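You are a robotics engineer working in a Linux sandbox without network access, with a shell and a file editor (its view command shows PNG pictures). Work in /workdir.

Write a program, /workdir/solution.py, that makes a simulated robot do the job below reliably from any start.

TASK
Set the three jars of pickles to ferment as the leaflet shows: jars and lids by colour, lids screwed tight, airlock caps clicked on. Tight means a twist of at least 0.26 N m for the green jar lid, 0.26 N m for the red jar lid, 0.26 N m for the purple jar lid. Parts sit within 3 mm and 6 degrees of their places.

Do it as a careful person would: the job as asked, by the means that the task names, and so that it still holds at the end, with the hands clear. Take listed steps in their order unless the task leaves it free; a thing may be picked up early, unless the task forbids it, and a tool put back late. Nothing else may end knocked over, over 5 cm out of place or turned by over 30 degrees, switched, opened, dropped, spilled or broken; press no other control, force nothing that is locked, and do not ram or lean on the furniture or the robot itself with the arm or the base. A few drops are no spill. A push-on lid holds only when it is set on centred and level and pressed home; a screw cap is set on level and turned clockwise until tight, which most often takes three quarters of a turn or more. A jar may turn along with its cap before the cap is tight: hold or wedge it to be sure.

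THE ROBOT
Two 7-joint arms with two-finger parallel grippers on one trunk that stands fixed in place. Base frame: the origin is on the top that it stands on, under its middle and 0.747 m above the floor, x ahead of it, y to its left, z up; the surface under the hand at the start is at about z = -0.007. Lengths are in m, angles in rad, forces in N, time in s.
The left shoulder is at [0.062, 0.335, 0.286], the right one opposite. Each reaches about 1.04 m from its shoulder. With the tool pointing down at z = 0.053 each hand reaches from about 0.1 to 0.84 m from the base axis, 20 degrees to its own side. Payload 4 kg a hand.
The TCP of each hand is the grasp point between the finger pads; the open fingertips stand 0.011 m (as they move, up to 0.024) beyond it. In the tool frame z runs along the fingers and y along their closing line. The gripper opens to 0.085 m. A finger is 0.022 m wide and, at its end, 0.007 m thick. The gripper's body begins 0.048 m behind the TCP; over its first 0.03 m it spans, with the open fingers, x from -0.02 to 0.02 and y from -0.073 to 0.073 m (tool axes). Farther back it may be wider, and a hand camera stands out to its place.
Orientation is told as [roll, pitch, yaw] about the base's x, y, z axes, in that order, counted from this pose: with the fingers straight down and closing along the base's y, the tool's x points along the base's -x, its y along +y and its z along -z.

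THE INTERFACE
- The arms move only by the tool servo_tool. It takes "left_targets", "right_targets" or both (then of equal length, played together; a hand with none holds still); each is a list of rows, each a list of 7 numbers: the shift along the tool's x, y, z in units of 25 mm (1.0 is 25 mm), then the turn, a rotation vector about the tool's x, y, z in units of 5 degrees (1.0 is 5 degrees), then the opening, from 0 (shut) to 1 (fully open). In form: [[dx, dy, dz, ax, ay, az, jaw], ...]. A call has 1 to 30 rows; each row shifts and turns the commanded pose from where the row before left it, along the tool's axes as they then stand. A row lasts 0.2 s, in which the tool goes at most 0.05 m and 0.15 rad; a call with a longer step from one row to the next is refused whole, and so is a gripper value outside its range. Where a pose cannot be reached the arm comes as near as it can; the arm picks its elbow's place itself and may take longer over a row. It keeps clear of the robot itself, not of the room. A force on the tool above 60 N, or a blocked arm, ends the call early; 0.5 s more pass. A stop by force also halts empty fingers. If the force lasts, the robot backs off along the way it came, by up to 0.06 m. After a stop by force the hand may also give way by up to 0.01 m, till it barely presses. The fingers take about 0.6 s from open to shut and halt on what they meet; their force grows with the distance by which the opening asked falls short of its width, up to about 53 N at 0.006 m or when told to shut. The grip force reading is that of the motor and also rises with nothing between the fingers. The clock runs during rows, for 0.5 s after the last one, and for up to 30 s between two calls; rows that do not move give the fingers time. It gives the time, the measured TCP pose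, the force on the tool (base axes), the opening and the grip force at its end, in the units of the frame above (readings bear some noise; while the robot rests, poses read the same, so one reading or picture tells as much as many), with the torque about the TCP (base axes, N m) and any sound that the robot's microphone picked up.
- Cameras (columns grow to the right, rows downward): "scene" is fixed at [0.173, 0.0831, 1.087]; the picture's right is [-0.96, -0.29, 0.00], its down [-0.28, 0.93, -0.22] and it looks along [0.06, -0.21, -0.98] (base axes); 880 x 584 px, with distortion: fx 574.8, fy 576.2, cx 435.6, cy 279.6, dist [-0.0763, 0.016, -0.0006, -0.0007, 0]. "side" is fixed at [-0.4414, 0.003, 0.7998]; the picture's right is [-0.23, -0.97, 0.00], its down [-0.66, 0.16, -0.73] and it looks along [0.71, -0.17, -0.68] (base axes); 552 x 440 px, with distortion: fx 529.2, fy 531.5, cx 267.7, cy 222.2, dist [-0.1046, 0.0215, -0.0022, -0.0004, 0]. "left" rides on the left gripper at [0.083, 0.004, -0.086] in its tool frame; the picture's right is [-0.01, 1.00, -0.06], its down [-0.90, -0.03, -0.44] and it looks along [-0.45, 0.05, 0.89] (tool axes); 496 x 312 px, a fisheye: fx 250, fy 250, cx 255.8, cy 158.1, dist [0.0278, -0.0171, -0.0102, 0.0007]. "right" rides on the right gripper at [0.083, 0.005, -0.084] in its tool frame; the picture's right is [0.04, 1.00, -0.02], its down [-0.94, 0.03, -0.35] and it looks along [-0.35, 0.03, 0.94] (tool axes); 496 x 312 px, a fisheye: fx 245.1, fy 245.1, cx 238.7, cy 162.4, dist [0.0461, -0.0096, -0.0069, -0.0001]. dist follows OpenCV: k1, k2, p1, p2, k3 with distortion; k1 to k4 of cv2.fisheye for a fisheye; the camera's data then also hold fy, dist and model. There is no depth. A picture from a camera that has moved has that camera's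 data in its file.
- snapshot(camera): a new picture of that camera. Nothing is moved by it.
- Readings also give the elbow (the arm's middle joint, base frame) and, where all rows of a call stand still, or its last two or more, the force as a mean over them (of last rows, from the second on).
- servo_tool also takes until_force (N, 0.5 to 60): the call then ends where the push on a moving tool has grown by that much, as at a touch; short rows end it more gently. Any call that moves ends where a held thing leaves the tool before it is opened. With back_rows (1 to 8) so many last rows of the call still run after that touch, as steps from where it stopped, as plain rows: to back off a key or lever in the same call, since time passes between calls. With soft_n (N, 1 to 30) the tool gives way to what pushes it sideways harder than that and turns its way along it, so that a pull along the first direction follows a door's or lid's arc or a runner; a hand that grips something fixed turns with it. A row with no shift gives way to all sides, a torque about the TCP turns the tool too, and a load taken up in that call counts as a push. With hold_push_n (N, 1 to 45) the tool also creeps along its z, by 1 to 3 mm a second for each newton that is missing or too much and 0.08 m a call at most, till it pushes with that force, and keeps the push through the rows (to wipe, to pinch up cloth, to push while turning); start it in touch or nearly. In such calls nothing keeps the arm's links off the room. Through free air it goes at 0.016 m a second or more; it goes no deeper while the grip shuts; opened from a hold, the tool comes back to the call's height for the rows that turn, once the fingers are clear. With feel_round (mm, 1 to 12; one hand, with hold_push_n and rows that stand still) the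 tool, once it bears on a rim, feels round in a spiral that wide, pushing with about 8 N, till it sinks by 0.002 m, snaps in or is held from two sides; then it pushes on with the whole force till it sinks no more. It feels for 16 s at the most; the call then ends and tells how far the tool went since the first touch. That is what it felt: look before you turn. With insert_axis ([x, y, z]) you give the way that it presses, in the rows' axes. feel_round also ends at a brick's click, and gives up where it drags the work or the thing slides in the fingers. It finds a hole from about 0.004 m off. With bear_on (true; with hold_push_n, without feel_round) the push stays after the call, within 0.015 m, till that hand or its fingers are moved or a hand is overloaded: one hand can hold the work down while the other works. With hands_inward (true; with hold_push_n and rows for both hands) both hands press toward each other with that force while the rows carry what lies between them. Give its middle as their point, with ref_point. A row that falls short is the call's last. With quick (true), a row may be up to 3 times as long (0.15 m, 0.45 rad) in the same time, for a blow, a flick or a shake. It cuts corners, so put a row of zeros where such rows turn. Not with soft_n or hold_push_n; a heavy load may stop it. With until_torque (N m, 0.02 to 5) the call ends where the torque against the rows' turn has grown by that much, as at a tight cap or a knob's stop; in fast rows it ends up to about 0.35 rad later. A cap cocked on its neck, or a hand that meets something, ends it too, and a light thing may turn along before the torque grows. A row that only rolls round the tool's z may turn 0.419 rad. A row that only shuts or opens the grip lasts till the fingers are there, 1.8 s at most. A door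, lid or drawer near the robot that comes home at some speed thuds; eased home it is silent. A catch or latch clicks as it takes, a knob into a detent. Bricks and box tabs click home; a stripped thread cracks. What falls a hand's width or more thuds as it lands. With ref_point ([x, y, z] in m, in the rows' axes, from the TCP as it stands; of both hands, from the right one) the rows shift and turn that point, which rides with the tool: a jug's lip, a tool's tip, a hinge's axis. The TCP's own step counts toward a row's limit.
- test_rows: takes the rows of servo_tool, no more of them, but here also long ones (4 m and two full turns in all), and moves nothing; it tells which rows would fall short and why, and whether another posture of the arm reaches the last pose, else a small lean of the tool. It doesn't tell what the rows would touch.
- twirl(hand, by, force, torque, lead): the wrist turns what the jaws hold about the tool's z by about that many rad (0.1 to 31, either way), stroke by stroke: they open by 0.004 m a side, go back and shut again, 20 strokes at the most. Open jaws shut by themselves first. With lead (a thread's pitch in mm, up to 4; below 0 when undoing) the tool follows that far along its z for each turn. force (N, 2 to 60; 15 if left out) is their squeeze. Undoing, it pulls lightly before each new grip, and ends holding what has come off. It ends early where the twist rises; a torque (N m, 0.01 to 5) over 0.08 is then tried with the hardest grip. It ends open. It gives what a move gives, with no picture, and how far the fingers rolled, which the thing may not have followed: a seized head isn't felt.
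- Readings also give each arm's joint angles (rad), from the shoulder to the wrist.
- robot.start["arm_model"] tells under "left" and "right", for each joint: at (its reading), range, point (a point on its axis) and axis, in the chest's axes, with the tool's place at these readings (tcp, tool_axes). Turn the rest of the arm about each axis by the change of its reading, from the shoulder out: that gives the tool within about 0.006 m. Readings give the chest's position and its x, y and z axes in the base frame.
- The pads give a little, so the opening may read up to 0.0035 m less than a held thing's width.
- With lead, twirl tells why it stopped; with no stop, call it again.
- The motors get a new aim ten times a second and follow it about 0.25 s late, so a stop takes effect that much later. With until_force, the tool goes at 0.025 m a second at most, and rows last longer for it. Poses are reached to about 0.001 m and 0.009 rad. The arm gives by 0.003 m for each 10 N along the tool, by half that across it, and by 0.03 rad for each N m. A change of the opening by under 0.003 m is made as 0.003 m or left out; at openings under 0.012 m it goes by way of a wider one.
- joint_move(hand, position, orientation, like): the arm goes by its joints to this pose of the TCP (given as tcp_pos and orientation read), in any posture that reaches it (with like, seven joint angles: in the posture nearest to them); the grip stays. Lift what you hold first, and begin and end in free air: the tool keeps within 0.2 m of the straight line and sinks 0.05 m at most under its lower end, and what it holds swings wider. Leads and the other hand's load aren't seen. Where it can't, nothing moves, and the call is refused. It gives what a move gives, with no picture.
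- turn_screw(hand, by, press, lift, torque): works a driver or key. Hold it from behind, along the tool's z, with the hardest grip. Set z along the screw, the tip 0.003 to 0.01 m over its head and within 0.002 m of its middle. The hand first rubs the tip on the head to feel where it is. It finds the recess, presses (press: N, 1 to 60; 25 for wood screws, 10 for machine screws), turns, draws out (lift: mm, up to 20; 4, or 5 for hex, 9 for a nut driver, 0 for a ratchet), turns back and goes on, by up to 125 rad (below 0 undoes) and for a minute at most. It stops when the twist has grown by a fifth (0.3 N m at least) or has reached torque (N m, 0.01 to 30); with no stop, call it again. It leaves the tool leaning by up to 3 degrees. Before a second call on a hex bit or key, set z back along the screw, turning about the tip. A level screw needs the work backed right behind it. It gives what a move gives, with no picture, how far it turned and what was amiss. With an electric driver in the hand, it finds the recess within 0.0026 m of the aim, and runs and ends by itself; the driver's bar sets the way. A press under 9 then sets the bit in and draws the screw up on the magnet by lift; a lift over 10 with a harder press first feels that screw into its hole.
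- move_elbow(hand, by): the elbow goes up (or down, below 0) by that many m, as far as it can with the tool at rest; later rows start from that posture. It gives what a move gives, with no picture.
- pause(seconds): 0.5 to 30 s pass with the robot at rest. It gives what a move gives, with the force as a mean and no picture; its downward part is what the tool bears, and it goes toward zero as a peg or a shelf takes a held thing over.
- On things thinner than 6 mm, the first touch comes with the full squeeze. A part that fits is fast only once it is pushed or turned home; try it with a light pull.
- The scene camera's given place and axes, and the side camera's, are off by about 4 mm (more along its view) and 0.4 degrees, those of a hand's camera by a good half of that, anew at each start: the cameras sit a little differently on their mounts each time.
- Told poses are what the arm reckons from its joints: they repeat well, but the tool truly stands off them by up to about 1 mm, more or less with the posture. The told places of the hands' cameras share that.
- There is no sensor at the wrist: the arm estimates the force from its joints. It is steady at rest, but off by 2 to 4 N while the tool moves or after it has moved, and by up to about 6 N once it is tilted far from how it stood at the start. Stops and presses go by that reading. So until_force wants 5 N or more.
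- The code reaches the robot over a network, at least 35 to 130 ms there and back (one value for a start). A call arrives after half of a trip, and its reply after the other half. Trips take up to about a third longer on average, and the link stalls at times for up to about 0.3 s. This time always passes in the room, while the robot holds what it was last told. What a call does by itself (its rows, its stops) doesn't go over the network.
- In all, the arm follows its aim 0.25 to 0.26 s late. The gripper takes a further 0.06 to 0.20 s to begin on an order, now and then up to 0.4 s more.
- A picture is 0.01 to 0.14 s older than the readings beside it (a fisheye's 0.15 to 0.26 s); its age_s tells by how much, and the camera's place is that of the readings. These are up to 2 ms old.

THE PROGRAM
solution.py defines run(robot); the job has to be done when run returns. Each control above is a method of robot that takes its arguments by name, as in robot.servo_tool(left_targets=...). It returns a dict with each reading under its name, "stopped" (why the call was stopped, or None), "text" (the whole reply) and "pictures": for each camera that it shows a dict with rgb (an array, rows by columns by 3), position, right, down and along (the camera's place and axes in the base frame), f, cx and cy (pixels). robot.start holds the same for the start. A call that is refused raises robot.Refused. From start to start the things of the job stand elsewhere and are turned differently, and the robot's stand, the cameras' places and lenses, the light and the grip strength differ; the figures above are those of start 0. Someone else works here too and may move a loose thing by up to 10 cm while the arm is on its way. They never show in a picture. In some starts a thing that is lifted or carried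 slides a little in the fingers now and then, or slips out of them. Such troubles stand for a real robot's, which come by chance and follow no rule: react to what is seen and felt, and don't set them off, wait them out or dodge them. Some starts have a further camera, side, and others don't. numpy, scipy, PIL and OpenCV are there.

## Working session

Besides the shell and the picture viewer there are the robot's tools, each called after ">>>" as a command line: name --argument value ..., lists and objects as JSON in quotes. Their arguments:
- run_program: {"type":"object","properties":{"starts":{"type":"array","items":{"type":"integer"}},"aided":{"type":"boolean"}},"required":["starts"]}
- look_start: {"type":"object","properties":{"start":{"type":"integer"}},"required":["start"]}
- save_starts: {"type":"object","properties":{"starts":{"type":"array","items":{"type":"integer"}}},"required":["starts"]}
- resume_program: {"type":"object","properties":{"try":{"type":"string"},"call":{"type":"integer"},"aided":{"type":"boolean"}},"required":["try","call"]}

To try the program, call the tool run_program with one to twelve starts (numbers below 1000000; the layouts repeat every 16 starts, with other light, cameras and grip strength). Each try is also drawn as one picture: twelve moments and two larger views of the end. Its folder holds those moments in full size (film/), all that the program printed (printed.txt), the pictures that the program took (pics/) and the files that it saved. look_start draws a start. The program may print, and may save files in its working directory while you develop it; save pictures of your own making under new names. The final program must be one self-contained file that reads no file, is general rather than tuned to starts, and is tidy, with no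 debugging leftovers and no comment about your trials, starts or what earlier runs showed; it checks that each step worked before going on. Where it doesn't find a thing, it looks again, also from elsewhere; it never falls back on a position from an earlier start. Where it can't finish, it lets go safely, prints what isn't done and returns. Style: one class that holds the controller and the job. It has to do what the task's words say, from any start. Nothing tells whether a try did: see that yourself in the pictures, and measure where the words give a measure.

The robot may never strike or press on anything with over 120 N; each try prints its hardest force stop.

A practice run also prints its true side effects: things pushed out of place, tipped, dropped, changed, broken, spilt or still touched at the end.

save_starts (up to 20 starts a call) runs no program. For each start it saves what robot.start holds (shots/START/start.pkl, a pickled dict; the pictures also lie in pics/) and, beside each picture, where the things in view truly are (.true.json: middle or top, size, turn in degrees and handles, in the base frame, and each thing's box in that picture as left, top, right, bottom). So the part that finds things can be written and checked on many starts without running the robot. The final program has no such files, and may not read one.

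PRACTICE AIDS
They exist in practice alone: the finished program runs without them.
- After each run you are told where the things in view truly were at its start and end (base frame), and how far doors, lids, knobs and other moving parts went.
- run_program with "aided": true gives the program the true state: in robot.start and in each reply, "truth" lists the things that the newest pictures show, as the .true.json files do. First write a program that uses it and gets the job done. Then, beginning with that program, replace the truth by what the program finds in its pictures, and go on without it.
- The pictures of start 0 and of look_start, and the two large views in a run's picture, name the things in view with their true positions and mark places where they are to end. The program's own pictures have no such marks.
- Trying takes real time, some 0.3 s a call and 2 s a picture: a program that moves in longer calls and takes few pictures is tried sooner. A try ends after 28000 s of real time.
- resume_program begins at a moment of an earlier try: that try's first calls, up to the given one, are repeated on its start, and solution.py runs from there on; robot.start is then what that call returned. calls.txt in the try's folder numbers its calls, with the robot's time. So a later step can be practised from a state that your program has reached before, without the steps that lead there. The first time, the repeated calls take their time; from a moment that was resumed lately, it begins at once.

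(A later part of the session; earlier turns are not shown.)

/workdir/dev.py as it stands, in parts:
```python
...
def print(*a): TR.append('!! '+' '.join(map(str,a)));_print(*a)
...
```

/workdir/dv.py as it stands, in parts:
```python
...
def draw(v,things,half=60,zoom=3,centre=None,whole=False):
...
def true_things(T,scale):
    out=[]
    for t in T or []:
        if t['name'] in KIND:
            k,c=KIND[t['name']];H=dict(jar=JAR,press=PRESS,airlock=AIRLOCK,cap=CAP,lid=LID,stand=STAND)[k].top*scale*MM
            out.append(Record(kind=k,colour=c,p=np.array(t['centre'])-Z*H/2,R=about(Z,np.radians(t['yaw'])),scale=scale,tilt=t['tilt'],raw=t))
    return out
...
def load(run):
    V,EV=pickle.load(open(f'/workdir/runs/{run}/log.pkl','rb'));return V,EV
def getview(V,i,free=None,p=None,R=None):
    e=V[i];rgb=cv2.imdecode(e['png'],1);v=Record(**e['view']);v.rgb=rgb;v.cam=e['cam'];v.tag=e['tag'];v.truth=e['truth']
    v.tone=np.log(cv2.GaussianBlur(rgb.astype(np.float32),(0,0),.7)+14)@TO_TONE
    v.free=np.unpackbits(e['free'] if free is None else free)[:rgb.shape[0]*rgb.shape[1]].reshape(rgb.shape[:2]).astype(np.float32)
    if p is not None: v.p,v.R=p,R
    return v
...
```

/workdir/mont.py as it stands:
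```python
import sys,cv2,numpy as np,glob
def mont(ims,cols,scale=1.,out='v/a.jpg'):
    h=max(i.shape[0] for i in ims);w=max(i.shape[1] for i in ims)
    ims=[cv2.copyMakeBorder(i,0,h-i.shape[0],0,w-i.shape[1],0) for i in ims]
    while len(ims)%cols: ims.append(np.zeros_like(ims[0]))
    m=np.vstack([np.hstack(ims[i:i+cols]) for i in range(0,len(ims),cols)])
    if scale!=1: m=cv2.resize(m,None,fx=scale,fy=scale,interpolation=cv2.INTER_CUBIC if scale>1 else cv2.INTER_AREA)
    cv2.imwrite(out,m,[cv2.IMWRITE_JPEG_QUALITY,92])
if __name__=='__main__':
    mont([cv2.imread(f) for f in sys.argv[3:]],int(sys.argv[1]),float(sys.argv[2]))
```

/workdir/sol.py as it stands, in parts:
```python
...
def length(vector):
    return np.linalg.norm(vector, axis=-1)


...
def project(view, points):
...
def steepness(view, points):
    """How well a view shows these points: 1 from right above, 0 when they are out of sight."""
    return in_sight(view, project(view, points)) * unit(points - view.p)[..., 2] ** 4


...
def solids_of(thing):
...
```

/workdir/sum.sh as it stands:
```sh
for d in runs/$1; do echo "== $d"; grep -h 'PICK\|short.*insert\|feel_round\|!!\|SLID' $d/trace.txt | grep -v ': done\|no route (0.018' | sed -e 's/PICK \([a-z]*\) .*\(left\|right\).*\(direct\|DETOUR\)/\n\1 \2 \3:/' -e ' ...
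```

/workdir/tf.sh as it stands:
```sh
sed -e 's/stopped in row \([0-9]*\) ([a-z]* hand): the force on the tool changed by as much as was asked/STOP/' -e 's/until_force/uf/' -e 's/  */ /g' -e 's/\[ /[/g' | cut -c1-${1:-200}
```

```bash
cd /workdir && sh sum.sh '014*'; grep -n "PICK\|!!" runs/014_start57/trace.txt | sed -n '1,2p;19,40p' | sh tf.sh
```

```text
== runs/014_start54
cap right direct: 5.3 FEEL[-0.9, 1.6, 0.2] 2.0 2.3 18
== runs/014_start56
press right direct: !! red jar, press: the hand was stopped on its way
lid right direct: SLID [ 0.1 0.2 -7.4] [ 0.1 -0.7 0. ] 1.9
airlock right direct: !! red jar, airlock: the hand was stopped on its way
airlock right DETOUR: !! red jar, airlock: something is in the hand's way
airlock left direct: SLID [ 2.9 -0.1 -2.1] [ 0. -0. -0.] 15.7 FEEL[0.1, -0.1, -9.7] 6.0 5.9 18 SLID [-1.6 0.1 1.7] [-0. 0. 0.] 16.3 FEEL[-1.4, 2.7, -0.0104] 6.0 6.0 18 SLID [-1.4 -0.1 1.5] [-0. 0. -0.] 14.0 FEEL[0.1, 1.1, -0.0101] 4.0 3.8 18 !! red jar, airlock: it does not go in
airlock left direct: SLID [ 7.9 -0.2 -4.3] [-0.1 2.4 -0.1] 9.1 FEEL[-3.6, 2.4, 0.0] 8.7 8.5 18 SLID [-1.8 0.1 1.9] [ 0. 0. -0.] 6.5 6.5 18 6.4 6.1 18 !! red jar, airlock: it does not go in !! setting the airlock down: there is no free spot for it !! setting the airlock down: there is no free spot for it !! setting the airlock do
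cap right direct: 0.9 !! purple jar: not done: airlock, cap 
== runs/014_start57
 cap right DETOUR: !! flip cap: the fingers did not close on it
press left DETOUR: SLID [ 2.3 -0. -0.9] [-0. -0. -0.]
airlock left direct: SLID [-10.9 -0. 2.2] [ 0. -17.8 -0. ] 11.8 FEEL[2.6, -3.4, -0.6] 11.4 SLID [ 0.3 -0.1 2.2] [-0. 0. 0.] 9.2 FEEL[-0.001, -5.6, -0.2] 8.8 8.9 18 8.8 FEEL[2.6, 0.005, 1.1] 8.0 0.0 18 !! purple jar, airlock: it does not sit in its place !! purple jar, airlock: no hand can take it !! purple jar, airlock: no hand 
cap left direct: 0.7 !! purple jar: not done: airlock, cap 
== runs/014_start58
press left DETOUR: SLID [-1.8 -0.2 9.1] [ -0. -10.6 -0. ]
lid right direct: !! green jar, lid: the hand was stopped on its way
lid left direct: 5.8 FEEL[-1.2, 0.001, -6.2] 0.1
airlock right direct: SLID [4.8 0. 3.1] [ 0. 6.2 -0. ] 11.3 FEEL[2.1, 1.1, -0.0111] 0.3
cap right direct: 1.6 !! red jar, cap: it does not sit in its place !! no route (0.008, np.float64(0.05907977508489712)) !! no route (-0.001, np.float64(0.05907977508489712)) !! red jar, cap: there is no free way for the arm
cap left direct: 10.7 FEEL[0.4, 2.5, 0.4] 10.7 10.3 FEEL[-1.7, 1.4, -0.1] 10.4 10.4 FEEL[0.001, 1.5, 0.0] 10.4 !! red jar, cap: it does not go in
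cap left direct: 12.2 FEEL[1.9, 0.2, 0.7] 12.4 12.3 FEEL[0.1, -1.2, 0.0] 12.2 12.2 FEEL[-2.3, -1.2, 0.0] 12.2 !! red jar, cap: it does not go in
80:PICK cap None [553.9 153.9 -1.3] right lean0/0 cost7.4 DETOUR
92:!! flip cap: the fingers did not close on it
818:!! purple jar, airlock: it does not sit in its place
851:!! purple jar, airlock: no hand can take it
887:!! purple jar, airlock: no hand can take it
920:!! purple jar, airlock: no hand can take it
953:!! purple jar, airlock: no hand can take it
982:PICK cap None [617.5 218.1 -1.3] left lean0/0 cost0.7 direct
1024:PICK cap None [863. 207.9 -1.6] left lean15/15 cost3.3 direct
1067:!! green jar: done
1068:!! red jar: done
1069:!! purple jar: not done: airlock, cap
```

```bash
cd /workdir && sed -n 80,96p runs/014_start57/trace.txt | sh tf.sh 190; echo; n=$(grep -n "PICK airlock" runs/014_start57/trace.txt | tail -1 | cut -d: -f1); sed -n "$n,822p" runs/014_start57/trace.txt | sh tf.sh 190
```

```text
PICK cap None [553.9 153.9 -1.3] right lean0/0 cost7.4 DETOUR
 116 t257.5 servo r [789.6 -134.5 240.6] F [-1.4 0.2 0. ] w50.8
 117 t269.2 joint r [556.2 96.1 184.1] F [0.2 -0.1 0. ] w50.8 dq0.03
 118 t270.6 joint r [556. 94.5 92.9] F [-0.9 0.2 -0.1] w50.8 dq0.03
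 121 t272.8 servo r [554.2 154. 94.3] F [-0.2 -1. 0.2] w50.8
 measure 5 [29, 30] cap [554.2 153.5 4.3] tilt[0. 0.] yaw-27.1 sc0.951 su0.46 se1.00 | err[0.2 -0.5 0.3] tilt0 yaw-58.0 moved [0.4 -0.4 0.2]
 measure 6 [29, 30] cap [554.1 152.9 4.2] tilt[0. 0.] yaw-13.8 sc0.951 su0.52 se1.00 | err[0.1 -1.1 0.2] tilt0 yaw-58.0 moved [0.2 -1. 0.1]
 measure 7 [29, 30] cap [554.3 154.2 4.2] tilt[0. 0.] yaw-58.0 sc0.951 su0.80 se1.00 | err[0.3 0.2 0.2] tilt0 yaw-58.0 moved [0.4 0.3 0.2]
 measure 8 [29, 30] cap [554.2 153.4 4.3] tilt[0. -0.] yaw50.9 sc0.951 su0.47 se1.00 | err[0.2 -0.6 0.3] tilt0 yaw-58.0 moved [0.3 -0.5 0.2]
 124 t275.1 servo r [554.3 154.7 84. ] F [-0.1 -0.2 -0.6] w50.8
 125 t278.1 servo r [554.1 154.1 23.2] F [0.3 -0.6 0.6] w50.8 uf=7
 126 t279.5 servo r [554.3 154.3 23.6] F [-0.8 -0.7 -0.5] w0.0
!! flip cap: the fingers did not close on it
 127 t281.1 servo r [554.1 154.3 23.7] F [-0.5 -0.7 -0.7] w47.3
 128 t282.7 servo r [554.4 154.5 94.2] F [-0.8 -0.7 -0.8] w47.3
 129 t283.7 servo r [554.2 154.4 118.2] F [-0.8 -0.8 -1.2] w47.3
PICK lid red [637.5 -190.3 -1.3] right lean0/0 cost7.1 DETOUR

PICK airlock None [818.8 61.4 -1.7] left lean20/20 cost2.0 direct
 761 t1408.7 servo l [458.4 76.9 206.2] F [-0.6 -1.1 -0.3] w45.1
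 762 t1421.1 joint l [761.4 145.1 234.9] F [-1.6 0.3 1.4] w45.1 dq0.01
 763 t1422.6 joint l [790.8 103.2 93.5] F [-0.8 1. 0.4] w45.1 dq0.02
 766 t1424.8 servo l [807. 79.7 93.1] F [-1.2 -0.3 -0.5] w45.1
 measure 141 [151, 152] airlock [818.9 61.5 25.1] tilt[0. 0.] yaw3.1 sc0.951 su0.82 se1.00 | err[-0.1 0.5 0.1] tilt0 yaw36.0 moved [0.1 0.1 -0.1]
 measure 142 [151, 152] airlock [818.9 61.5 25.1] tilt[0. 0.] yaw3.1 sc0.951 su0.82 se1.00 | err[-0.1 0.5 0.1] tilt0 yaw36.0 moved [0.1 0.1 -0.1]
 measure 143 [151, 152] airlock [818.9 61.5 25.1] tilt[0. 0.] yaw3.1 sc0.951 su0.82 se1.00 | err[-0.1 0.5 0.1] tilt0 yaw36.0 moved [0.1 0.1 -0.1]
 769 t1426.8 servo l [809.5 76.1 83.9] F [-0.3 -1.3 -0.2] w45.1
 770 t1428.9 servo l [815.6 65.6 48. ] F [-0.7 -0.7 0.5] w45.1 uf=7
 771 t1430.3 servo l [815.7 65.6 47.7] F [-0.9 -1.1 0.1] w27.3
 measure_held 144 [153] airlock [818.9 61.3 25.1] tilt[0. 0.] yaw2.8 sc0.948 su0.71 se0.66 | err[-0.1 0.3 0.1] tilt0 yaw36.0 moved [0.3 0.1 0. ]
 LOAD airlock [818.6 61.2 25.2] tilt[0.1 0.1] yaw2.9 sc0.951 su0.82 se1.00 | err[-0.4 0.2 0.2] tilt0 yaw36.0
 774 t1432.5 servo l [816.1 65.7 68.6] F [-0.2 -0.4 1.6] w27.3
 775 t1433.8 servo l [806.9 79.8 113.2] F [0.2 0.3 0.6] w27.3
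 measure_held 145 [154] airlock [810.2 75.4 90.7] tilt[0. 0.] yaw2.8 sc0.950 su0.52 se0.67 | err[0.2 0.4 -0.3] tilt0 yaw36.0 moved [0.1 0.1 -0.1]
 LOAD airlock [809.8 75.2 90.8] tilt[0.1 0.1] yaw2.9 sc0.951 su0.82 se1.00 | err[-0.2 0.2 -0.2] tilt0 yaw36.0
 778 t1438.0 joint l [542.7 18.8 222.3] F [0.3 0. 0.4] w27.3 dq0.01
 measure_held 146 [155] airlock [541.9 10.9 199.6] tilt[3.4 17. ] yaw-40.8 sc0.954 su0.46 se0.56 | err[-0.1 -2.1 -0.4] tilt0 yaw-9.0 moved [-2.3 -10.8 1.4]
 SLID [-10.9 -0. 2.2] [0. -17.8 -0. ] airlock [541.6 11.1 199.7] tilt[3.4 16.9] yaw-40.7 sc0.951 su0.82 se1.00 | err[-0.4 -1.9 -0.3] tilt0 yaw-9.0
 measure 147 [155] lid [555.5 82.2 111.6] tilt[0. 0.] yaw3.1 sc0.951 su0.99 se0.95 | err[0.5 0.2 0.6] tilt0 yaw-53.0 moved [-1.7 -0.9 -0. ]
 781 t1440.4 servo l [555.6 82.3 221.7] F [-0.9 0.3 0.9] w27.3
 782 t1441.6 servo l [555.6 83.3 187.8] F [0.1 0.1 0.6] w27.3
 measure_held 148 [156] airlock [555.9 82.5 163.9] tilt[-0. 0.2] yaw-41.9 sc0.959 su0.48 se0.56 | err[-0.1 -2.5 -1.1] tilt18 yaw-9.0 moved [0.1 0. -1.2]
 LOAD airlock [555.5 82.6 164.8] tilt[0. 0.1] yaw-41.8 sc0.951 su0.82 se1.00 | err[-0.5 -2.4 -0.2] tilt18 yaw-9.0
 785 t1443.8 servo l [555.3 82.6 180.5] F [-0.3 0.2 -0.6] w27.3
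 786 t1445.7 servo l [555.2 82.5 174.7] F [-0.5 0.3 0.7] w27.3 uf=8 STOP
 787 t1447.1 servo l [555.7 82.6 174.7] F [-0.8 -0.2 0.6] w27.3 uf=8 STOP
 short 11.8 insert
 788 t1464.3 servo l [558.3 79.3 174. ] F [-4. -1.6 9.3] w27.3 hold_push_n=10 feel_round=5 the left tool went since the first touch: [0.0026, -0.0034, -0.0006]
 789 t1465.6 servo l [559.4 79.9 174.3] F [-0.5 0. 1.2] w27.3 uf=8 STOP
 short 11.4 insert
 790 t1467.4 servo l [560.3 82.3 234.2] F [-0.7 -0.2 -0.9] w27.3
 791 t1469.2 joint l [508.3 29.1 223. ] F [-0.3 0.3 -0.6] w27.3 dq0.03
 measure_held 149 [157] airlock [508.3 28.6 199.1] tilt[-0.1 0. ] yaw-71.9 sc0.952 su0.22 se0.54 | err[-1.7 -1.4 -0.9] tilt18 yaw-39.0 moved [0. 0. -0.4]
 LOAD airlock [508.1 28.8 199.5] tilt[-0. -0.] yaw-71.8 sc0.951 su0.82 se1.00 | err[-1.9 -1.2 -0.5] tilt18 yaw-39.0
 measure 150 [157] lid [556.6 83. 111.6] tilt[0. 0.] yaw3.1 sc0.951 su0.93 se1.00 | err[-0.4 -0. 0.6] tilt0 yaw-51.0 moved [1.1 0.8 -0. ]
 794 t1471.6 servo l [556.9 83.7 222.8] F [-0.4 1.1 0.4] w27.3
 795 t1472.8 servo l [557. 84. 187.1] F [-1.2 0.2 0.7] w27.3
 measure_held 151 [158] airlock [556.7 83.4 160.5] tilt[-0.1 0. ] yaw-71.9 sc1.026 su0.43 se0.53 | err[-1.3 -1.6 -3.5] tilt18 yaw-39.0 moved [0.1 0.2 -5.2]
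 SLID [0.3 -0.1 2.2] [-0. 0. 0.] airlock [556.6 83.6 161.3] tilt[-0. -0.] yaw-71.8 sc0.951 su0.82 se1.00 | err[-1.4 -1.4 -2.7] tilt18 yaw-39.0
 798 t1474.8 servo l [557.1 84. 182.9] F [-0.5 0.4 0.5] w27.3
 799 t1476.8 servo l [556.7 83.8 174.4] F [-0.6 -0.1 2.3] w27.3 uf=8 STOP
 800 t1478.2 servo l [556.8 83.8 174.4] F [0.1 -0.5 2.4] w27.3 uf=8 STOP
 short 9.2 insert
 801 t1495.4 servo l [555.9 77.8 173.9] F [2.2 2. 7.8] w27.3 hold_push_n=10 feel_round=5 the left tool went since the first touch: [-0.001, -0.0056, -0.0002]
 802 t1496.7 servo l [555.6 77.5 174. ] F [-1.1 0.5 1.6] w27.3 uf=8 STOP
 short 8.8 insert
 803 t1498.6 servo l [556.7 77.8 174.1] F [-0.5 0.1 0.9] w27.3 uf=18 STOP
 short 8.9 insert 18
 804 t1500.4 servo l [555.9 77.8 234.6] F [0. 0. -0.5] w27.3
 805 t1501.6 joint l [509.4 30.3 225.2] F [-0.1 -0.1 0.2] w27.3 dq0.01
 measure_held 152 [159] airlock [509. 29.3 200.3] tilt[-0. -0.1] yaw-72.1 sc0.980 su0.23 se0.53 | err[-1. -1.7 -1.7] tilt19 yaw-39.0 moved [0.1 -0. 0.4]
 LOAD airlock [508.8 29.6 199.1] tilt[0. -0.2] yaw-72.0 sc0.951 su0.82 se1.00 | err[-1.2 -1.4 -2.9] tilt19 yaw-39.0
 measure 153 [159] lid [555.2 80.6 111.6] tilt[0. 0.] yaw3.1 sc0.951 su0.92 se1.00 | err[0.2 0.6 0.6] tilt0 yaw-51.0 moved [-1.4 -2.4 -0. ]
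 808 t1504.0 servo l [555.5 81.1 224.7] F [0.4 0.5 0. ] w27.3
 809 t1505.2 servo l [555.1 81.5 189.3] F [0.2 0.6 -0.2] w27.3
 measure_held 154 [160] airlock [555.1 81. 163.4] tilt[-0. -0.1] yaw-72.1 sc1.023 su0.47 se0.53 | err[-0.9 -1. -3.6] tilt19 yaw-39.0 moved [0.1 0.1 -2.6]
 LOAD airlock [554.9 81.2 163.9] tilt[0. -0.2] yaw-72.0 sc0.951 su0.82 se1.00 | err[-1.1 -0.8 -3.1] tilt19 yaw-39.0
 812 t1507.4 servo l [555.5 81.3 183. ] F [-0.2 1.5 0.2] w27.3
 813 t1509.4 servo l [555.2 81.3 174. ] F [-1.3 0.8 2. ] w27.3 uf=8 STOP
 814 t1510.8 servo l [555.6 81. 174. ] F [-1.3 1.6 1.7] w27.3 uf=8 STOP
 short 8.8 insert
 815 t1528.0 servo l [558. 86.1 175.4] F [-3.6 -3.2 9.4] w26.9 hold_push_n=10 feel_round=5 the left tool went since the first touch: [0.0026, 0.005, 0.0011]
 816 t1529.4 servo l [558.8 84.2 174.6] F [-0.4 -0.1 0.7] w26.9 uf=8 STOP
 817 t1530.9 servo l [558.8 84.5 173.2] F [-1. 1.1 0.6] w26.9 uf=8 STOP
 818 t1532.3 servo l [558.8 84.7 173.2] F [-1.1 1.7 1.6] w26.9 uf=8 STOP
 short 8.0 insert
 819 t1534.9 servo l [558.3 86.3 165.2] F [-0.9 2.8 2. ] w26.9 uf=18 STOP
 short 0.0 insert 18
 820 t1536.1 servo l [557.9 85. 165. ] F [-0.3 0.6 0. ] w41.2 heard: thud
 821 t1537.3 servo l [559. 86.3 206. ] F [-0.5 -0.1 -0.3] w41.2
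 822 t1538.4 joint l [518.7 43.9 206.1] F [-0.6 0.6 1.3] w41.2 dq0.04
 measure 155 [161] airlock [550.8 78.4 139.3] tilt[0. 0.] yaw3.1 sc0.951 su0.15 se1.00 | err[91.8 2.4 0.3] tilt0 yaw-17.0 moved [-4.5 -2.2 -0. ]
 825 t1540.6 servo l [555.1 80.2 206. ] F [-0.3 0.2 0.9] w41.2
 INSPECT airlock None
!! purple jar, airlock: it does not sit in its place
 826 t1541.4 servo l [555.2 80.7 216.6] F [-0.5 -0.6 0.6] w41.2
 827 t1542.5 joint l [518.7 43.8 206.4] F [-0.3 -0.1 0. ] w41.2 dq0.04
 measure 156 [162] airlock [550.7 77.9 139.3] tilt[0. 0.] yaw3.1 sc0.951 su0.17 se1.00 | err[91.7 1.9 0.3] tilt0 yaw-17.0 moved [-4.6 -2.8 -0. ]
 830 t1544.7 servo l [555.3 80.6 205.9] F [-0.2 0.4 0.8] w41.2
```

```bash
cd /workdir && for s in 56 58; do echo == $s; grep -n -B1 "SLID\|^!! [rg]" runs/014_start$s/trace.txt | grep -v "^--\|: done" | sh tf.sh 215; done
```

```text
== 56
409- 446 t766.9 servo r [558.4 -465. 92.9] F [-2.8 0.7 0.6] w0.0 stopped in row 3 (right hand): the held thing left the tool
410:!! red jar, press: the hand was stopped on its way
678- measure_held 123 [152] lid [419.4 -154. 134.2] tilt[0.5 -0.5] yaw-86.8 sc0.914 su0.96 se0.80 | err[0.4 -1. 0.2] tilt0 yaw-57.0 moved [-0. -0.2 7.5]
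679: SLID [0.1 0.2 -7.4] [0.1 -0.7 0. ] lid [419.3 -153.9 134.3] tilt[0.6 -0.5] yaw-86.8 sc0.926 su0.98 se1.00 | err[0.3 -0.9 0.3] tilt0 yaw-57.0
820- 857 t1559.4 servo r [476.2 -573.5 106.4] F [-1.7 2.5 0.1] w0.0 stopped in row 6 (right hand): the held thing left the tool
821:!! red jar, airlock: the hand was stopped on its way
906- 991 t1797.3 servo r [480.1 -523. 57.2] F [-0.7 0.9 0.8] w26.1 uf=7 STOP
907:!! red jar, airlock: something is in the hand's way
1000- measure_held 171 [248] airlock [449.6 -90.6 192.4] tilt[0.1 -0.2] yaw-26.9 sc0.897 su0.84 se0.62 | err[0.6 1.4 6.4] tilt0 yaw90.0 moved [-0.1 -0.6 5. ]
1001: SLID [2.9 -0.1 -2.1] [0. -0. -0.] airlock [449.6 -90.7 191.8] tilt[0. -0.4] yaw-26.9 sc0.926 su0.91 se1.00 | err[0.6 1.3 5.8] tilt0 yaw90.0
1018- measure_held 174 [250] airlock [451. -91.2 186. ] tilt[-0. -0.2] yaw-26.9 sc0.898 su0.84 se0.60 | err[1. 1.8 6. ] tilt1 yaw90.0 moved [-0.1 -0. -1. ]
1019: SLID [-1.6 0.1 1.7] [-0. 0. 0.] airlock [451. -91.4 185.5] tilt[-0.1 -0.3] yaw-26.9 sc0.926 su0.91 se1.00 | err[1. 1.6 5.5] tilt1 yaw90.0
1041- measure_held 179 [253] airlock [419.3 -153.2 151.4] tilt[0.2 0.1] yaw-27.0 sc0.905 su0.85 se0.57 | err[1.3 1.8 4.4] tilt1 yaw90.0 moved [0.1 -0.1 -1. ]
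1042: SLID [-1.4 -0.1 1.5] [-0. 0. -0.] airlock [419.3 -153.4 150.9] tilt[0.2 -0.1] yaw-26.9 sc0.926 su0.91 se1.00 | err[1.3 1.6 3.9] tilt1 yaw90.0
1052- 1173 t2099.5 servo l [425.1 -140.4 211.4] F [-2.6 -1.6 -4.5] w26.1
1053:!! red jar, airlock: it does not go in
1118- measure_held 188 [275] airlock [449.2 -91.7 197.5] tilt[1.4 2.1] yaw-26.7 sc0.918 su0.84 se0.59 | err[1.2 2.3 8.5] tilt1 yaw90.0 moved [-1. -2.3 9.5]
1119: SLID [7.9 -0.2 -4.3] [-0.1 2.4 -0.1] airlock [449. -92.2 197.1] tilt[1.1 2.1] yaw-26.9 sc0.926 su0.97 se1.00 | err[1. 1.8 8.1] tilt1 yaw90.0
1141- measure_held 193 [278] airlock [417.7 -152.1 150.7] tilt[0.5 -0. ] yaw-26.8 sc0.921 su0.83 se0.60 | err[0.7 1.9 5.7] tilt3 yaw90.0 moved [-0. 0.1 -1.7]
1142: SLID [-1.8 0.1 1.9] [0. 0. -0.] airlock [417.6 -152.6 150.4] tilt[0.2 0. ] yaw-27.0 sc0.926 su0.97 se1.00 | err[0.6 1.4 5.4] tilt3 yaw90.0
1164- 1297 t2311.8 servo l [424.5 -140.9 207.4] F [-1.1 -3.1 -3.6] w26.1
1165:!! red jar, airlock: it does not go in
1608- 2035 t3551.1 joint r [136.9 -352. 415.8] F [-1.2 0.4 0.9] w46.5 dq0.03
== 58
503- measure_held 89 [111] press [354.9 33.2 78.2] tilt[-9.2 5.4] yaw-30.0 sc0.961 su0.52 se0.67 moved [3.5 -2.3 -8.7]
504: SLID [-1.8 -0.2 9.1] [-0. -10.6 -0. ] press [354.8 33.3 78. ] tilt[-9.2 5.4] yaw-30.0 sc0.932 su0.94 se1.00
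565- 596 t1008.3 servo r [379.2 -396. 94.8] F [-1.5 -0.6 -0.9] w36.4 stopped in row 4 (right hand): the held thing left the tool
566:!! green jar, lid: the hand was stopped on its way
880- measure_held 163 [184] airlock [366.6 -242. 188.7] tilt[-6. -0.4] yaw2.4 sc0.947 su0.58 se0.54 | err[0.6 0. -1.3] tilt0 yaw119.0 moved [4.8 0.2 -3.5]
881: SLID [4.8 0. 3.1] [0. 6.2 -0. ] airlock [366.3 -241.9 188.7] tilt[-6. -0.4] yaw2.4 sc0.932 su0.95 se1.00 | err[0.3 0.1 -1.3] tilt0 yaw119.0
989- INSPECT cap None
990:!! red jar, cap: it does not sit in its place
999-!! no route (-0.001, np.float64(0.05907977508489712))
1000:!! red jar, cap: there is no free way for the arm
1184- 1246 t2164.1 servo l [367. -175.6 246.8] F [0.4 -3.8 0. ] w32.4
1185:!! red jar, cap: it does not go in
1310- 1416 t2478.1 servo l [361. -176.1 247.7] F [0.5 -0.5 0.4] w32.4
1311:!! red jar, cap: it does not go in
1406- 1532 t2686.6 joint r [137. -352.4 415.8] F [-2.2 0.7 -0.5] w13.3 dq0.04
```

```bash
cd /workdir && sed -n 664,684p runs/014_start56/trace.txt | sh tf.sh 170; cat > s13.py <<'EOF'
from dv import *
ims=[]
for a in sys.argv[1:]:
    run,ks=a.split(':');V,EV=load(run)
    for k in ks.split(','):
        e=EV[int(k)];ims+=[draw(getview(V,*e[2][-1]),e[3],half=75,zoom=2)]
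mont(ims,4,1)
EOF
python3 s13.py 014_start57:144,145,146 014_start58:163 014_start56:169,171,186,188
```

```text
 709 t1223.7 servo r [491.9 -374.7 15.5] F [-1.2 0. 3. ] w54.8
 measure_held 119 [149] lid [492.7 -374.7 5.6] tilt[-0. 0.1] yaw-42.0 sc0.917 su0.95 se0.86 | err[-0.3 -0.7 0.6] tilt0 yaw-14.0 moved [0.2 0. -0. ]
 LOAD lid [492.5 -374.7 5.7] tilt[-0. 0.1] yaw-42.0 sc0.926 su0.98 se1.00 | err[-0.5 -0.7 0.7] tilt0 yaw-14.0
 712 t1225.6 servo r [492.8 -374.7 20.8] F [-1.4 -0.6 1. ] w54.8
 713 t1227.0 servo r [492.6 -374.7 93.7] F [-2.6 0.8 0. ] w54.8
 measure_held 120 [150] lid [493.3 -374.7 82.6] tilt[-0. 0.1] yaw-42.0 sc0.916 su1.00 se0.87 | err[-0.7 -0.7 -0.4] tilt0 yaw-14.0 moved [0. -0.1 -0.6]
 LOAD lid [493.1 -374.6 83.3] tilt[-0. 0.1] yaw-42.0 sc0.926 su0.98 se1.00 | err[-0.9 -0.6 0.3] tilt0 yaw-14.0
 716 t1229.3 joint r [492.2 -373.2 133.1] F [-2.4 0.9 0.5] w54.8 dq0.00
 717 t1234.4 joint r [366. -105.2 176.5] F [-0.9 0.1 0.7] w54.8 dq0.01
 measure_held 121 [151] lid [366.8 -105.6 166.4] tilt[0. 0.1] yaw-86.8 sc0.918 su0.99 se0.84 | err[-0.2 -0.6 0.4] tilt0 yaw-59.0 moved [0.2 0.2 -0.2]
 LOAD lid [366.6 -105.7 166.7] tilt[0.1 0.1] yaw-86.8 sc0.926 su0.98 se1.00 | err[-0.4 -0.7 0.7] tilt0 yaw-59.0
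 measure 122 [151] jar [418.9 -153.6 50.7] tilt[0. 0.] yaw-44.7 sc0.926 su0.71 se1.00 | err[-0.1 -0.6 -0.3] tilt0 yaw49.0 moved [-0.3 -0.2 -0. ]
 720 t1236.7 servo r [418.7 -153.4 175.9] F [-2.4 1.1 2.1] w54.5
 721 t1237.8 servo r [418.6 -153.1 136.3] F [-0.7 0.5 2.2] w54.5
 measure_held 123 [152] lid [419.4 -154. 134.2] tilt[0.5 -0.5] yaw-86.8 sc0.914 su0.96 se0.80 | err[0.4 -1. 0.2] tilt0 yaw-57.0 moved [-0. -0.2 7.5]
 SLID [0.1 0.2 -7.4] [0.1 -0.7 0. ] lid [419.3 -153.9 134.3] tilt[0.6 -0.5] yaw-86.8 sc0.926 su0.98 se1.00 | err[0.3 -0.9 0.3] tilt0 yaw-57.0
 724 t1240.1 servo r [417.9 -152.8 122.5] F [-1. 1.3 0.4] w54.5
 725 t1242.2 servo r [418.9 -152.7 111. ] F [-1. -0.6 1.7] w54.5 uf=8 STOP
 726 t1243.5 servo r [418.8 -152.7 111. ] F [-1.1 -0.6 1.6] w54.5 uf=8 STOP
 short 1.9 insert
 727 t1244.8 servo r [418.7 -152.6 111. ] F [-1. -0.3 1.3] w70.0
```

View /workdir/v/a.jpg

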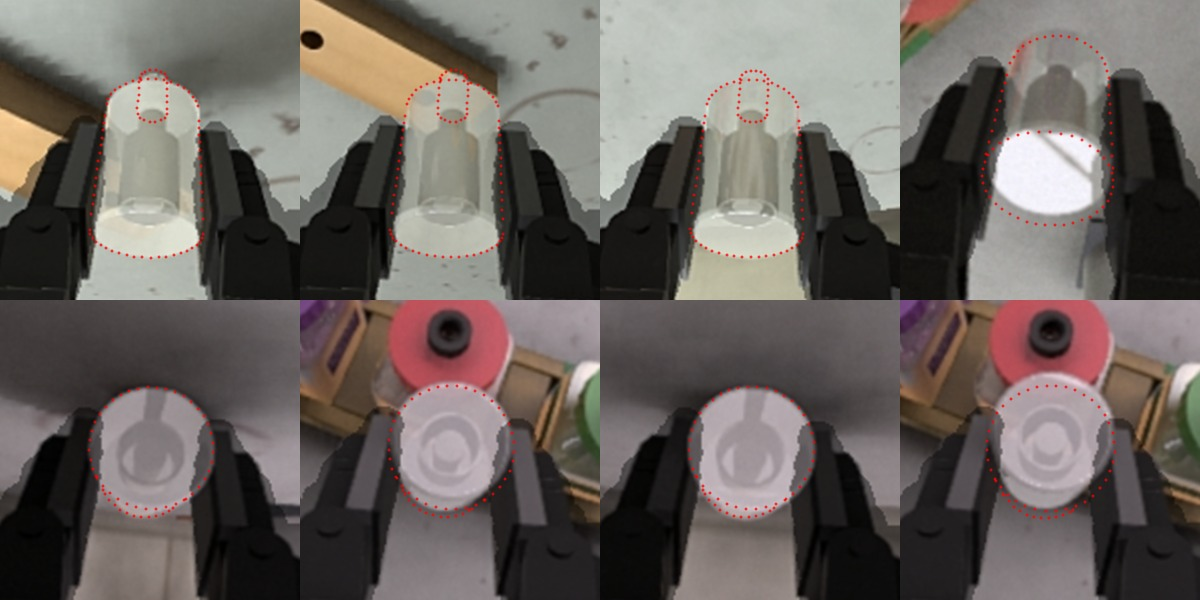

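```bash
cd /workdir && cat > s14.py <<'EOF'
from dv import *
for run in sorted(glob.glob('runs/'+sys.argv[1])):
    V,EV=load(run[5:]);last=None
    for k,e in enumerate(EV):
        if e[0]!='measure_held': continue
        i=e[2][0][0];p,R=V[i]['pose'];th=e[3]
        T=[t for t in true_things(V[i]['truth'],1) if t.kind==th.kind and length(t.raw['centre']-solids_of(th)[0].p)<.03]
        if e[1] in('pick','hand_over') and (EV[k-1][0]!='measure_held' or V[EV[k-1][2][0][0]]['cam']!=V[i]['cam']): last=None
        if not T: continue
        tc=(T[0].raw['centre']-p)@R*1e3
        if last is not None and length((tc-last)[[0,2]])>1.9: print(run[5:],k,th.kind,e[1],'tool',(tc-last).round(1),'gravity',(-R[2]).round(2),(-lR[2]).round(2),'tilt',lt,T[0].tilt)
        last,lR,lt=tc,R,T[0].tilt
EOF
python3 s14.py '0[01][9123456]*' | grep -v " insert.*nan" | head -60; sed -n 985,1001p runs/014_start56/trace.txt | sh tf.sh 170
```

```text
 1119 t2027.4 servo l [193.7 -24. 87.4] F [-0.9 1.8 2.6] w45.2
 measure 166 [244, 245] airlock [191.8 63.9 5.5] tilt[-0.3 -57.3] yaw-0.3 sc0.926 su0.91 se1.00 | err[-0.2 0.9 0.5] tilt90 yaw180.0 moved [0.6 1.6 0.3]
 measure 167 [244, 245] airlock [191.8 63.9 5.5] tilt[-0.4 -57.3] yaw-0.4 sc0.926 su0.91 se1.00 | err[-0.2 0.9 0.5] tilt90 yaw180.0 moved [0.6 1.6 0.3]
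 measure 168 [244, 245] airlock [191.8 63.9 5.5] tilt[-0.4 -57.3] yaw-0.4 sc0.926 su0.91 se1.00 | err[-0.2 0.9 0.5] tilt90 yaw180.0 moved [0.6 1.6 0.3]
 1122 t2029.4 servo l [191.1 -12.2 76.8] F [-0.8 0.2 3.4] w45.2
 1123 t2033.2 servo l [192. 45.5 18.8] F [-0.9 -1.5 4.4] w45.2 uf=7
 1124 t2034.6 servo l [192. 45.4 18.9] F [-0.9 -1.4 4.5] w26.1
 measure_held 169 [246] airlock [192. 63.7 5.7] tilt[-0.1 -57.3] yaw-0.1 sc0.934 su0.80 se0.58 | err[-0. 0.7 0.7] tilt90 yaw180.0 moved [-0.1 0.1 0.1]
 LOAD airlock [192. 63.9 5.5] tilt[-0.1 -57.3] yaw-0.1 sc0.926 su0.91 se1.00 | err[0. 0.9 0.5] tilt90 yaw180.0
 1127 t2036.6 servo l [191.7 45.7 39.2] F [-0.8 -1.9 0.6] w26.1
 1128 t2038.2 servo l [191.6 -21.8 107.5] F [-2.2 1. 0.9] w26.1
 measure_held 170 [247] airlock [191.5 -3. 94.5] tilt[-0.1 -57.3] yaw-0.1 sc0.919 su0.78 se0.58 | err[-0.5 1. 0.5] tilt90 yaw180.0 moved [-0.1 0. -0. ]
 LOAD airlock [191.6 -3.2 94.4] tilt[-0.1 -57.3] yaw-0.1 sc0.926 su0.91 se1.00 | err[-0.4 0.8 0.4] tilt90 yaw180.0
 1131 t2045.7 joint l [455.8 -78.6 356. ] F [-0.8 -0.6 -2.9] w26.1 dq0.07
 1132 t2047.2 joint l [455.5 -77.4 206.3] F [-0.6 -1.8 -1.8] w26.1 dq0.05
 measure_held 171 [248] airlock [449.6 -90.6 192.4] tilt[0.1 -0.2] yaw-26.9 sc0.897 su0.84 se0.62 | err[0.6 1.4 6.4] tilt0 yaw90.0 moved [-0.1 -0.6 5. ]
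 SLID [2.9 -0.1 -2.1] [0. -0. -0.] airlock [449.6 -90.7 191.8] tilt[0. -0.4] yaw-26.9 sc0.926 su0.91 se1.00 | err[0.6 1.3 5.8] tilt0 yaw90.0Traceback (most recent call last):
  File "/workdir/s14.py", line 3, in <module>
    V,EV=load(run[5:]);last=None
         ~~~~^^^^^^^^^
  File "/workdir/dv.py", line 41, in load
    V,EV=pickle.load(open(f'/workdir/runs/{run}/log.pkl','rb'));return V,EV
                     ~~~~^^^^^^^^^^^^^^^^^^^^^^^^^^^^^^^^^^^^^
FileNotFoundError: [Errno 2] No such file or directory: '/workdir/runs/002_start8/log.pkl'
```

```bash
cd /workdir && python3 s14.py '01[1234]*' | head -60;  python3 s14.py '009*' 2>&1 | tail -20; python3 s13.py 014_start56:169,170,171,173,186,187,188,190
```

```text
011_start33 57 jar sight_seat tool [ 1.7  0.2 -1.2] gravity [-0. -0.  1.] [-0. -0.  1.] tilt 0 1
011_start33 352 press sight_seat tool [ 0.5 -0.4  1.9] gravity [0. 0. 1.] [-0.  0.  1.] tilt 0 0
011_start33 462 press insert tool [ 0.  -0.5  3.6] gravity [-0. -0.  1.] [-0. -0.  1.] tilt 0 0
011_start37 67 jar sight_seat tool [-0.3  0.6  3.7] gravity [-0.  0.  1.] [ 0. -0.  1.] tilt 0 0
011_start42 67 jar sight_seat tool [0.4 0.5 3.7] gravity [0. 0. 1.] [-0. -0.  1.] tilt 0 0
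012_start32 37 press sight_seat tool [-0.5 -0.2  4. ] gravity [-0. -0.  1.] [-0. -0.  1.] tilt 0 0
013_start48 17 lid hand_over tool [-2.2  0.9 -0.3] gravity [-0.07 -0.99  0.07] [0. 0. 1.] tilt 0 86
014_start56 123 lid insert tool [-0.3  0.6 -7.8] gravity [-0. -0.  1.] [-0. -0.  1.] tilt 0 0
014_start56 171 airlock sight_seat tool [-1.   0.2  3.3] gravity [-0.7  -0.    0.71] [0.71 0.   0.71] tilt 90 0
014_start56 174 airlock sight_seat tool [-1.6  0.6  2.1] gravity [-0.7  -0.    0.71] [-0.71 -0.    0.71] tilt 0 1
014_start56 188 airlock sight_seat tool [ 1.8 -0.1  2.7] gravity [-0.71  0.    0.71] [ 0.71 -0.    0.71] tilt 90 1
014_start58 163 airlock sight_seat tool [1.9 0.2 1.9] gravity [0. 0. 1.] [-0.  0.  1.] tilt 0 0
014_start58 216 cap insert tool [ 0.2  0.8 18.3] gravity [ 0. -0.  1.] [0. 0. 1.] tilt 0 0
014_start58 217 cap sight_seat tool [  0.   -0.9 -19.2] gravity [0. 0. 1.] [ 0. -0.  1.] tilt 0 0
014_start58 219 cap insert tool [-1.9  1.  19.7] gravity [0. 0. 1.] [0. 0. 1.] tilt 0 0
014_start58 220 cap sight_seat tool [  1.7  -0.7 -19.9] gravity [ 0. -0.  1.] [0. 0. 1.] tilt 0 1
014_start58 222 cap insert tool [-0.7  1.3 19.8] gravity [ 0. -0.  1.] [ 0. -0.  1.] tilt 1 0
014_start58 223 cap put_down tool [  1.4  -0.7 -19.8] gravity [ 0. -0.  1.] [ 0. -0.  1.] tilt 0 1
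014_start58 235 cap insert tool [ 1.1 -1.1 17.4] gravity [-0. -0.  1.] [-0. -0.  1.] tilt 0 0
014_start58 236 cap sight_seat tool [ -0.4   1.6 -17.9] gravity [ 0. -0.  1.] [-0. -0.  1.] tilt 0 0
014_start58 238 cap insert tool [ 1.8 -0.3 17.8] gravity [ 0. -0.  1.] [ 0. -0.  1.] tilt 0 0
014_start58 239 cap sight_seat tool [ -1.6   0.2 -18.1] gravity [ 0. -0.  1.] [ 0. -0.  1.] tilt 0 0
014_start58 241 cap insert tool [ 1.6 -0.2 17.6] gravity [ 0. -0.  1.] [ 0. -0.  1.] tilt 0 0
014_start58 242 cap put_down tool [ -3.7  -0.  -17.2] gravity [-0.  0.  1.] [ 0. -0.  1.] tilt 0 0
```

View /workdir/v/a.jpg

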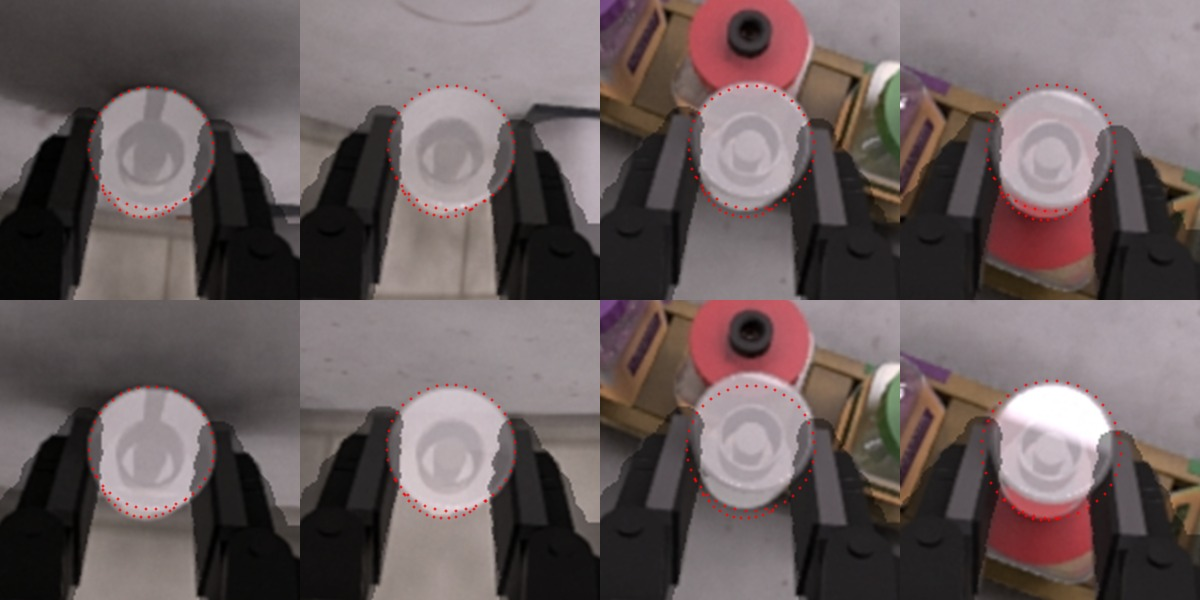

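```bash
cd /workdir && sed -n 982,1004p runs/014_start58/trace.txt | sh tf.sh 170; grep -h -B2 "INSPECT cap" runs/014*/trace.txt | grep measure | sed 's/.*\(su[0-9.]*\).*/\1/' | tr '\n' ' '; sed -n 808,824p runs/014_start56/trace.txt | sh tf.sh 170; cat > s11.py <<'EOF'
from dv import *
ims=[]
for run,n,q in eval(sys.argv[1]):
    V,EV=load(run);e=[e for e in EV if e[0]=='detect'][n];views=[getview(V,i,None,p,R) for i,p,R in e[1]]
    q=np.array(q);vs=sorted(views,key=lambda v:-steepness(v,q[None])[0])[:5]
    print([(t['name'],t['centre'],t['tilt'],t['yaw']) for t in vs[0].truth or [] if length(t['centre']-q)<.05])
    for v in vs:
        c=project(v,q);im=cv2.getRectSubPix(np.ascontiguousarray(v.rgb[...,::-1]),(110,110),tuple(map(float,c)));ims.append(cv2.resize(im,None,fx=2,fy=2,interpolation=cv2.INTER_CUBIC))
mont(ims,5,1)
EOF
python3 s11.py "[('014_start56',-1,(.48,-.554,.018)),('014_start57',-1,(.825,.202,.012))]"
```

```text
 1007 t1691.8 servo r [365.5 -175.7 177.3] F [-1.5 -1.4 -0.6] w32.4 uf=8 STOP
 short 1.6 insert
 1008 t1693.6 servo r [365.4 -175.7 177.2] F [-1.5 -1.4 -1.6] w46.4
 1009 t1694.6 servo r [365.4 -175.9 202.8] F [-1.6 -0.6 -0.8] w46.4
 1010 t1695.7 joint r [339.1 -130.7 201.6] F [-2.9 0. -1. ] w46.4 dq0.01
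 measure 190 [202] cap [364.3 -175.5 156.2] tilt[0. 0.] yaw-45.6 sc0.932 su0.44 se1.00 | err[-0.7 -0.5 -1.8] tilt0 yaw-72.0 moved [-0.4 0.6 0. ]
 1013 t1697.8 servo r [364.6 -176.6 201.2] F [-1.6 -0.3 0.2] w46.0
 INSPECT cap None
!! red jar, cap: it does not sit in its place
 1014 t1698.6 servo r [364.8 -176.3 211.5] F [-3.2 0.9 -1.8] w46.4
 1015 t1699.9 joint r [338.4 -131.4 201.5] F [-1.9 -0.8 -1.7] w46.4 dq0.02
 measure 191 [203] cap [364.6 -175.8 156.2] tilt[0. 0.] yaw-42.7 sc0.932 su0.47 se1.00 | err[-0.4 -0.8 -1.8] tilt0 yaw-72.0 moved [-0.1 0.3 0. ]
 1018 t1702.0 servo r [365.3 -176.5 201.5] F [-2.4 0.1 1.2] w46.4
 INSPECT cap None
 1019 t1703.6 servo r [365.1 -176.1 201.4] F [-2.4 0.3 1.2] w85.2
!! no route (0.018, np.float64(0.12907977508489712))
!! no route (0.008, np.float64(0.05907977508489712))
!! no route (-0.001, np.float64(0.05907977508489712))
!! red jar, cap: there is no free way for the arm
 1020 t1733.4 servo r [364.7 -176.3 211.9] F [-1. -0.1 -0.4] w85.2
 1021 t1734.7 joint r [338.6 -131.3 201.6] F [-1.7 -0.6 0.5] w85.2 dq0.02
 measure 192 [204] cap [364.5 -175.5 156.2] tilt[0. 0.] yaw-42.6 sc0.932 su0.43 se1.00 | err[-0.5 -0.5 -1.8] tilt0 yaw-72.0 moved [-0.2 0.6 0. ]
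 1024 t1736.8 servo r [364.8 -176.5 201.6] F [-2. -0.8 -0.6] w85.2
su0.85 su0.60 su0.58 su0.79 su0.71 su0.93 su0.82 su0.78 su0.44 su0.47 su0.43 su0.45 su0.52 su0.82  844 t1540.8 joint r [409.3 -687.2 329.8] F [-1.7 1. -0.4] w44.6 dq0.02
 845 t1545.3 joint r [478.1 -633. 86.3] F [-0.8 1.4 0.4] w44.6 dq0.05
 848 t1547.5 servo r [477.4 -573.3 87.1] F [-1. 1.8 -0.9] w44.6
 measure 149 [173, 174] airlock [477.2 -473.3 5. ] tilt[-0.2 -57.3] yaw-0.2 sc0.926 su0.70 se1.00 | err[0.2 0.7 0. ] tilt90 yaw-180.0 moved [-0.2 -0.1 0. ]
 measure 150 [173, 174] airlock [477.2 -473.3 5. ] tilt[-0.2 -57.3] yaw-0.2 sc0.926 su0.70 se1.00 | err[0.2 0.7 0. ] tilt90 yaw-180.0 moved [-0.2 -0.1 0. ]
 measure 151 [173, 174] airlock [477.2 -473.3 5. ] tilt[-0.2 -57.3] yaw-0.2 sc0.926 su0.70 se1.00 | err[0.2 0.7 0. ] tilt90 yaw-180.0 moved [-0.2 -0.1 0. ]
 851 t1549.7 servo r [476.8 -561.1 77.1] F [-1.4 0.8 -0.7] w44.6
 852 t1553.9 servo r [476.7 -490.2 17.4] F [-1.5 0.7 -0.8] w44.6 uf=7
 853 t1555.3 servo r [476.6 -491. 17.4] F [-1.4 0.8 -1. ] w26.1
 measure_held 152 [175] airlock [476.7 -473.9 5.1] tilt[0.3 -57.3] yaw0.3 sc0.948 su0.58 se0.64 | err[-0.3 0.1 0.1] tilt90 yaw-180.0 moved [0.1 -0. 0. ]
 LOAD airlock [476.6 -473.2 5.1] tilt[0.1 -57.3] yaw0.1 sc0.926 su0.70 se1.00 | err[-0.4 0.8 0.1] tilt90 yaw-180.0
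 856 t1557.4 servo r [476.9 -491. 37.5] F [-1.8 1.9 -0.9] w26.1
 857 t1559.4 servo r [476.2 -573.5 106.4] F [-1.7 2.5 0.1] w0.0 stopped in row 6 (right hand): the held thing left the tool
!! red jar, airlock: the hand was stopped on its way
 858 t1560.7 servo r [476.3 -573.3 106.3] F [-1.7 2.5 0.1] w39.9
 859 t1562.1 servo r [476.1 -622. 146.5] F [-0.5 2.2 -1. ] w39.9
 860 t1562.8 servo r [475.8 -634.5 156.9] F [-1. 2.6 -0.7] w39.9
[('airlock', [0.48, -0.554, 0.018], 180, -119.0)]
[('airlock', [0.835, 0.198, 0.012], 90, -170.0), ('airlock cap', [0.863, 0.206, 0.004], 0, -180.0)]
```

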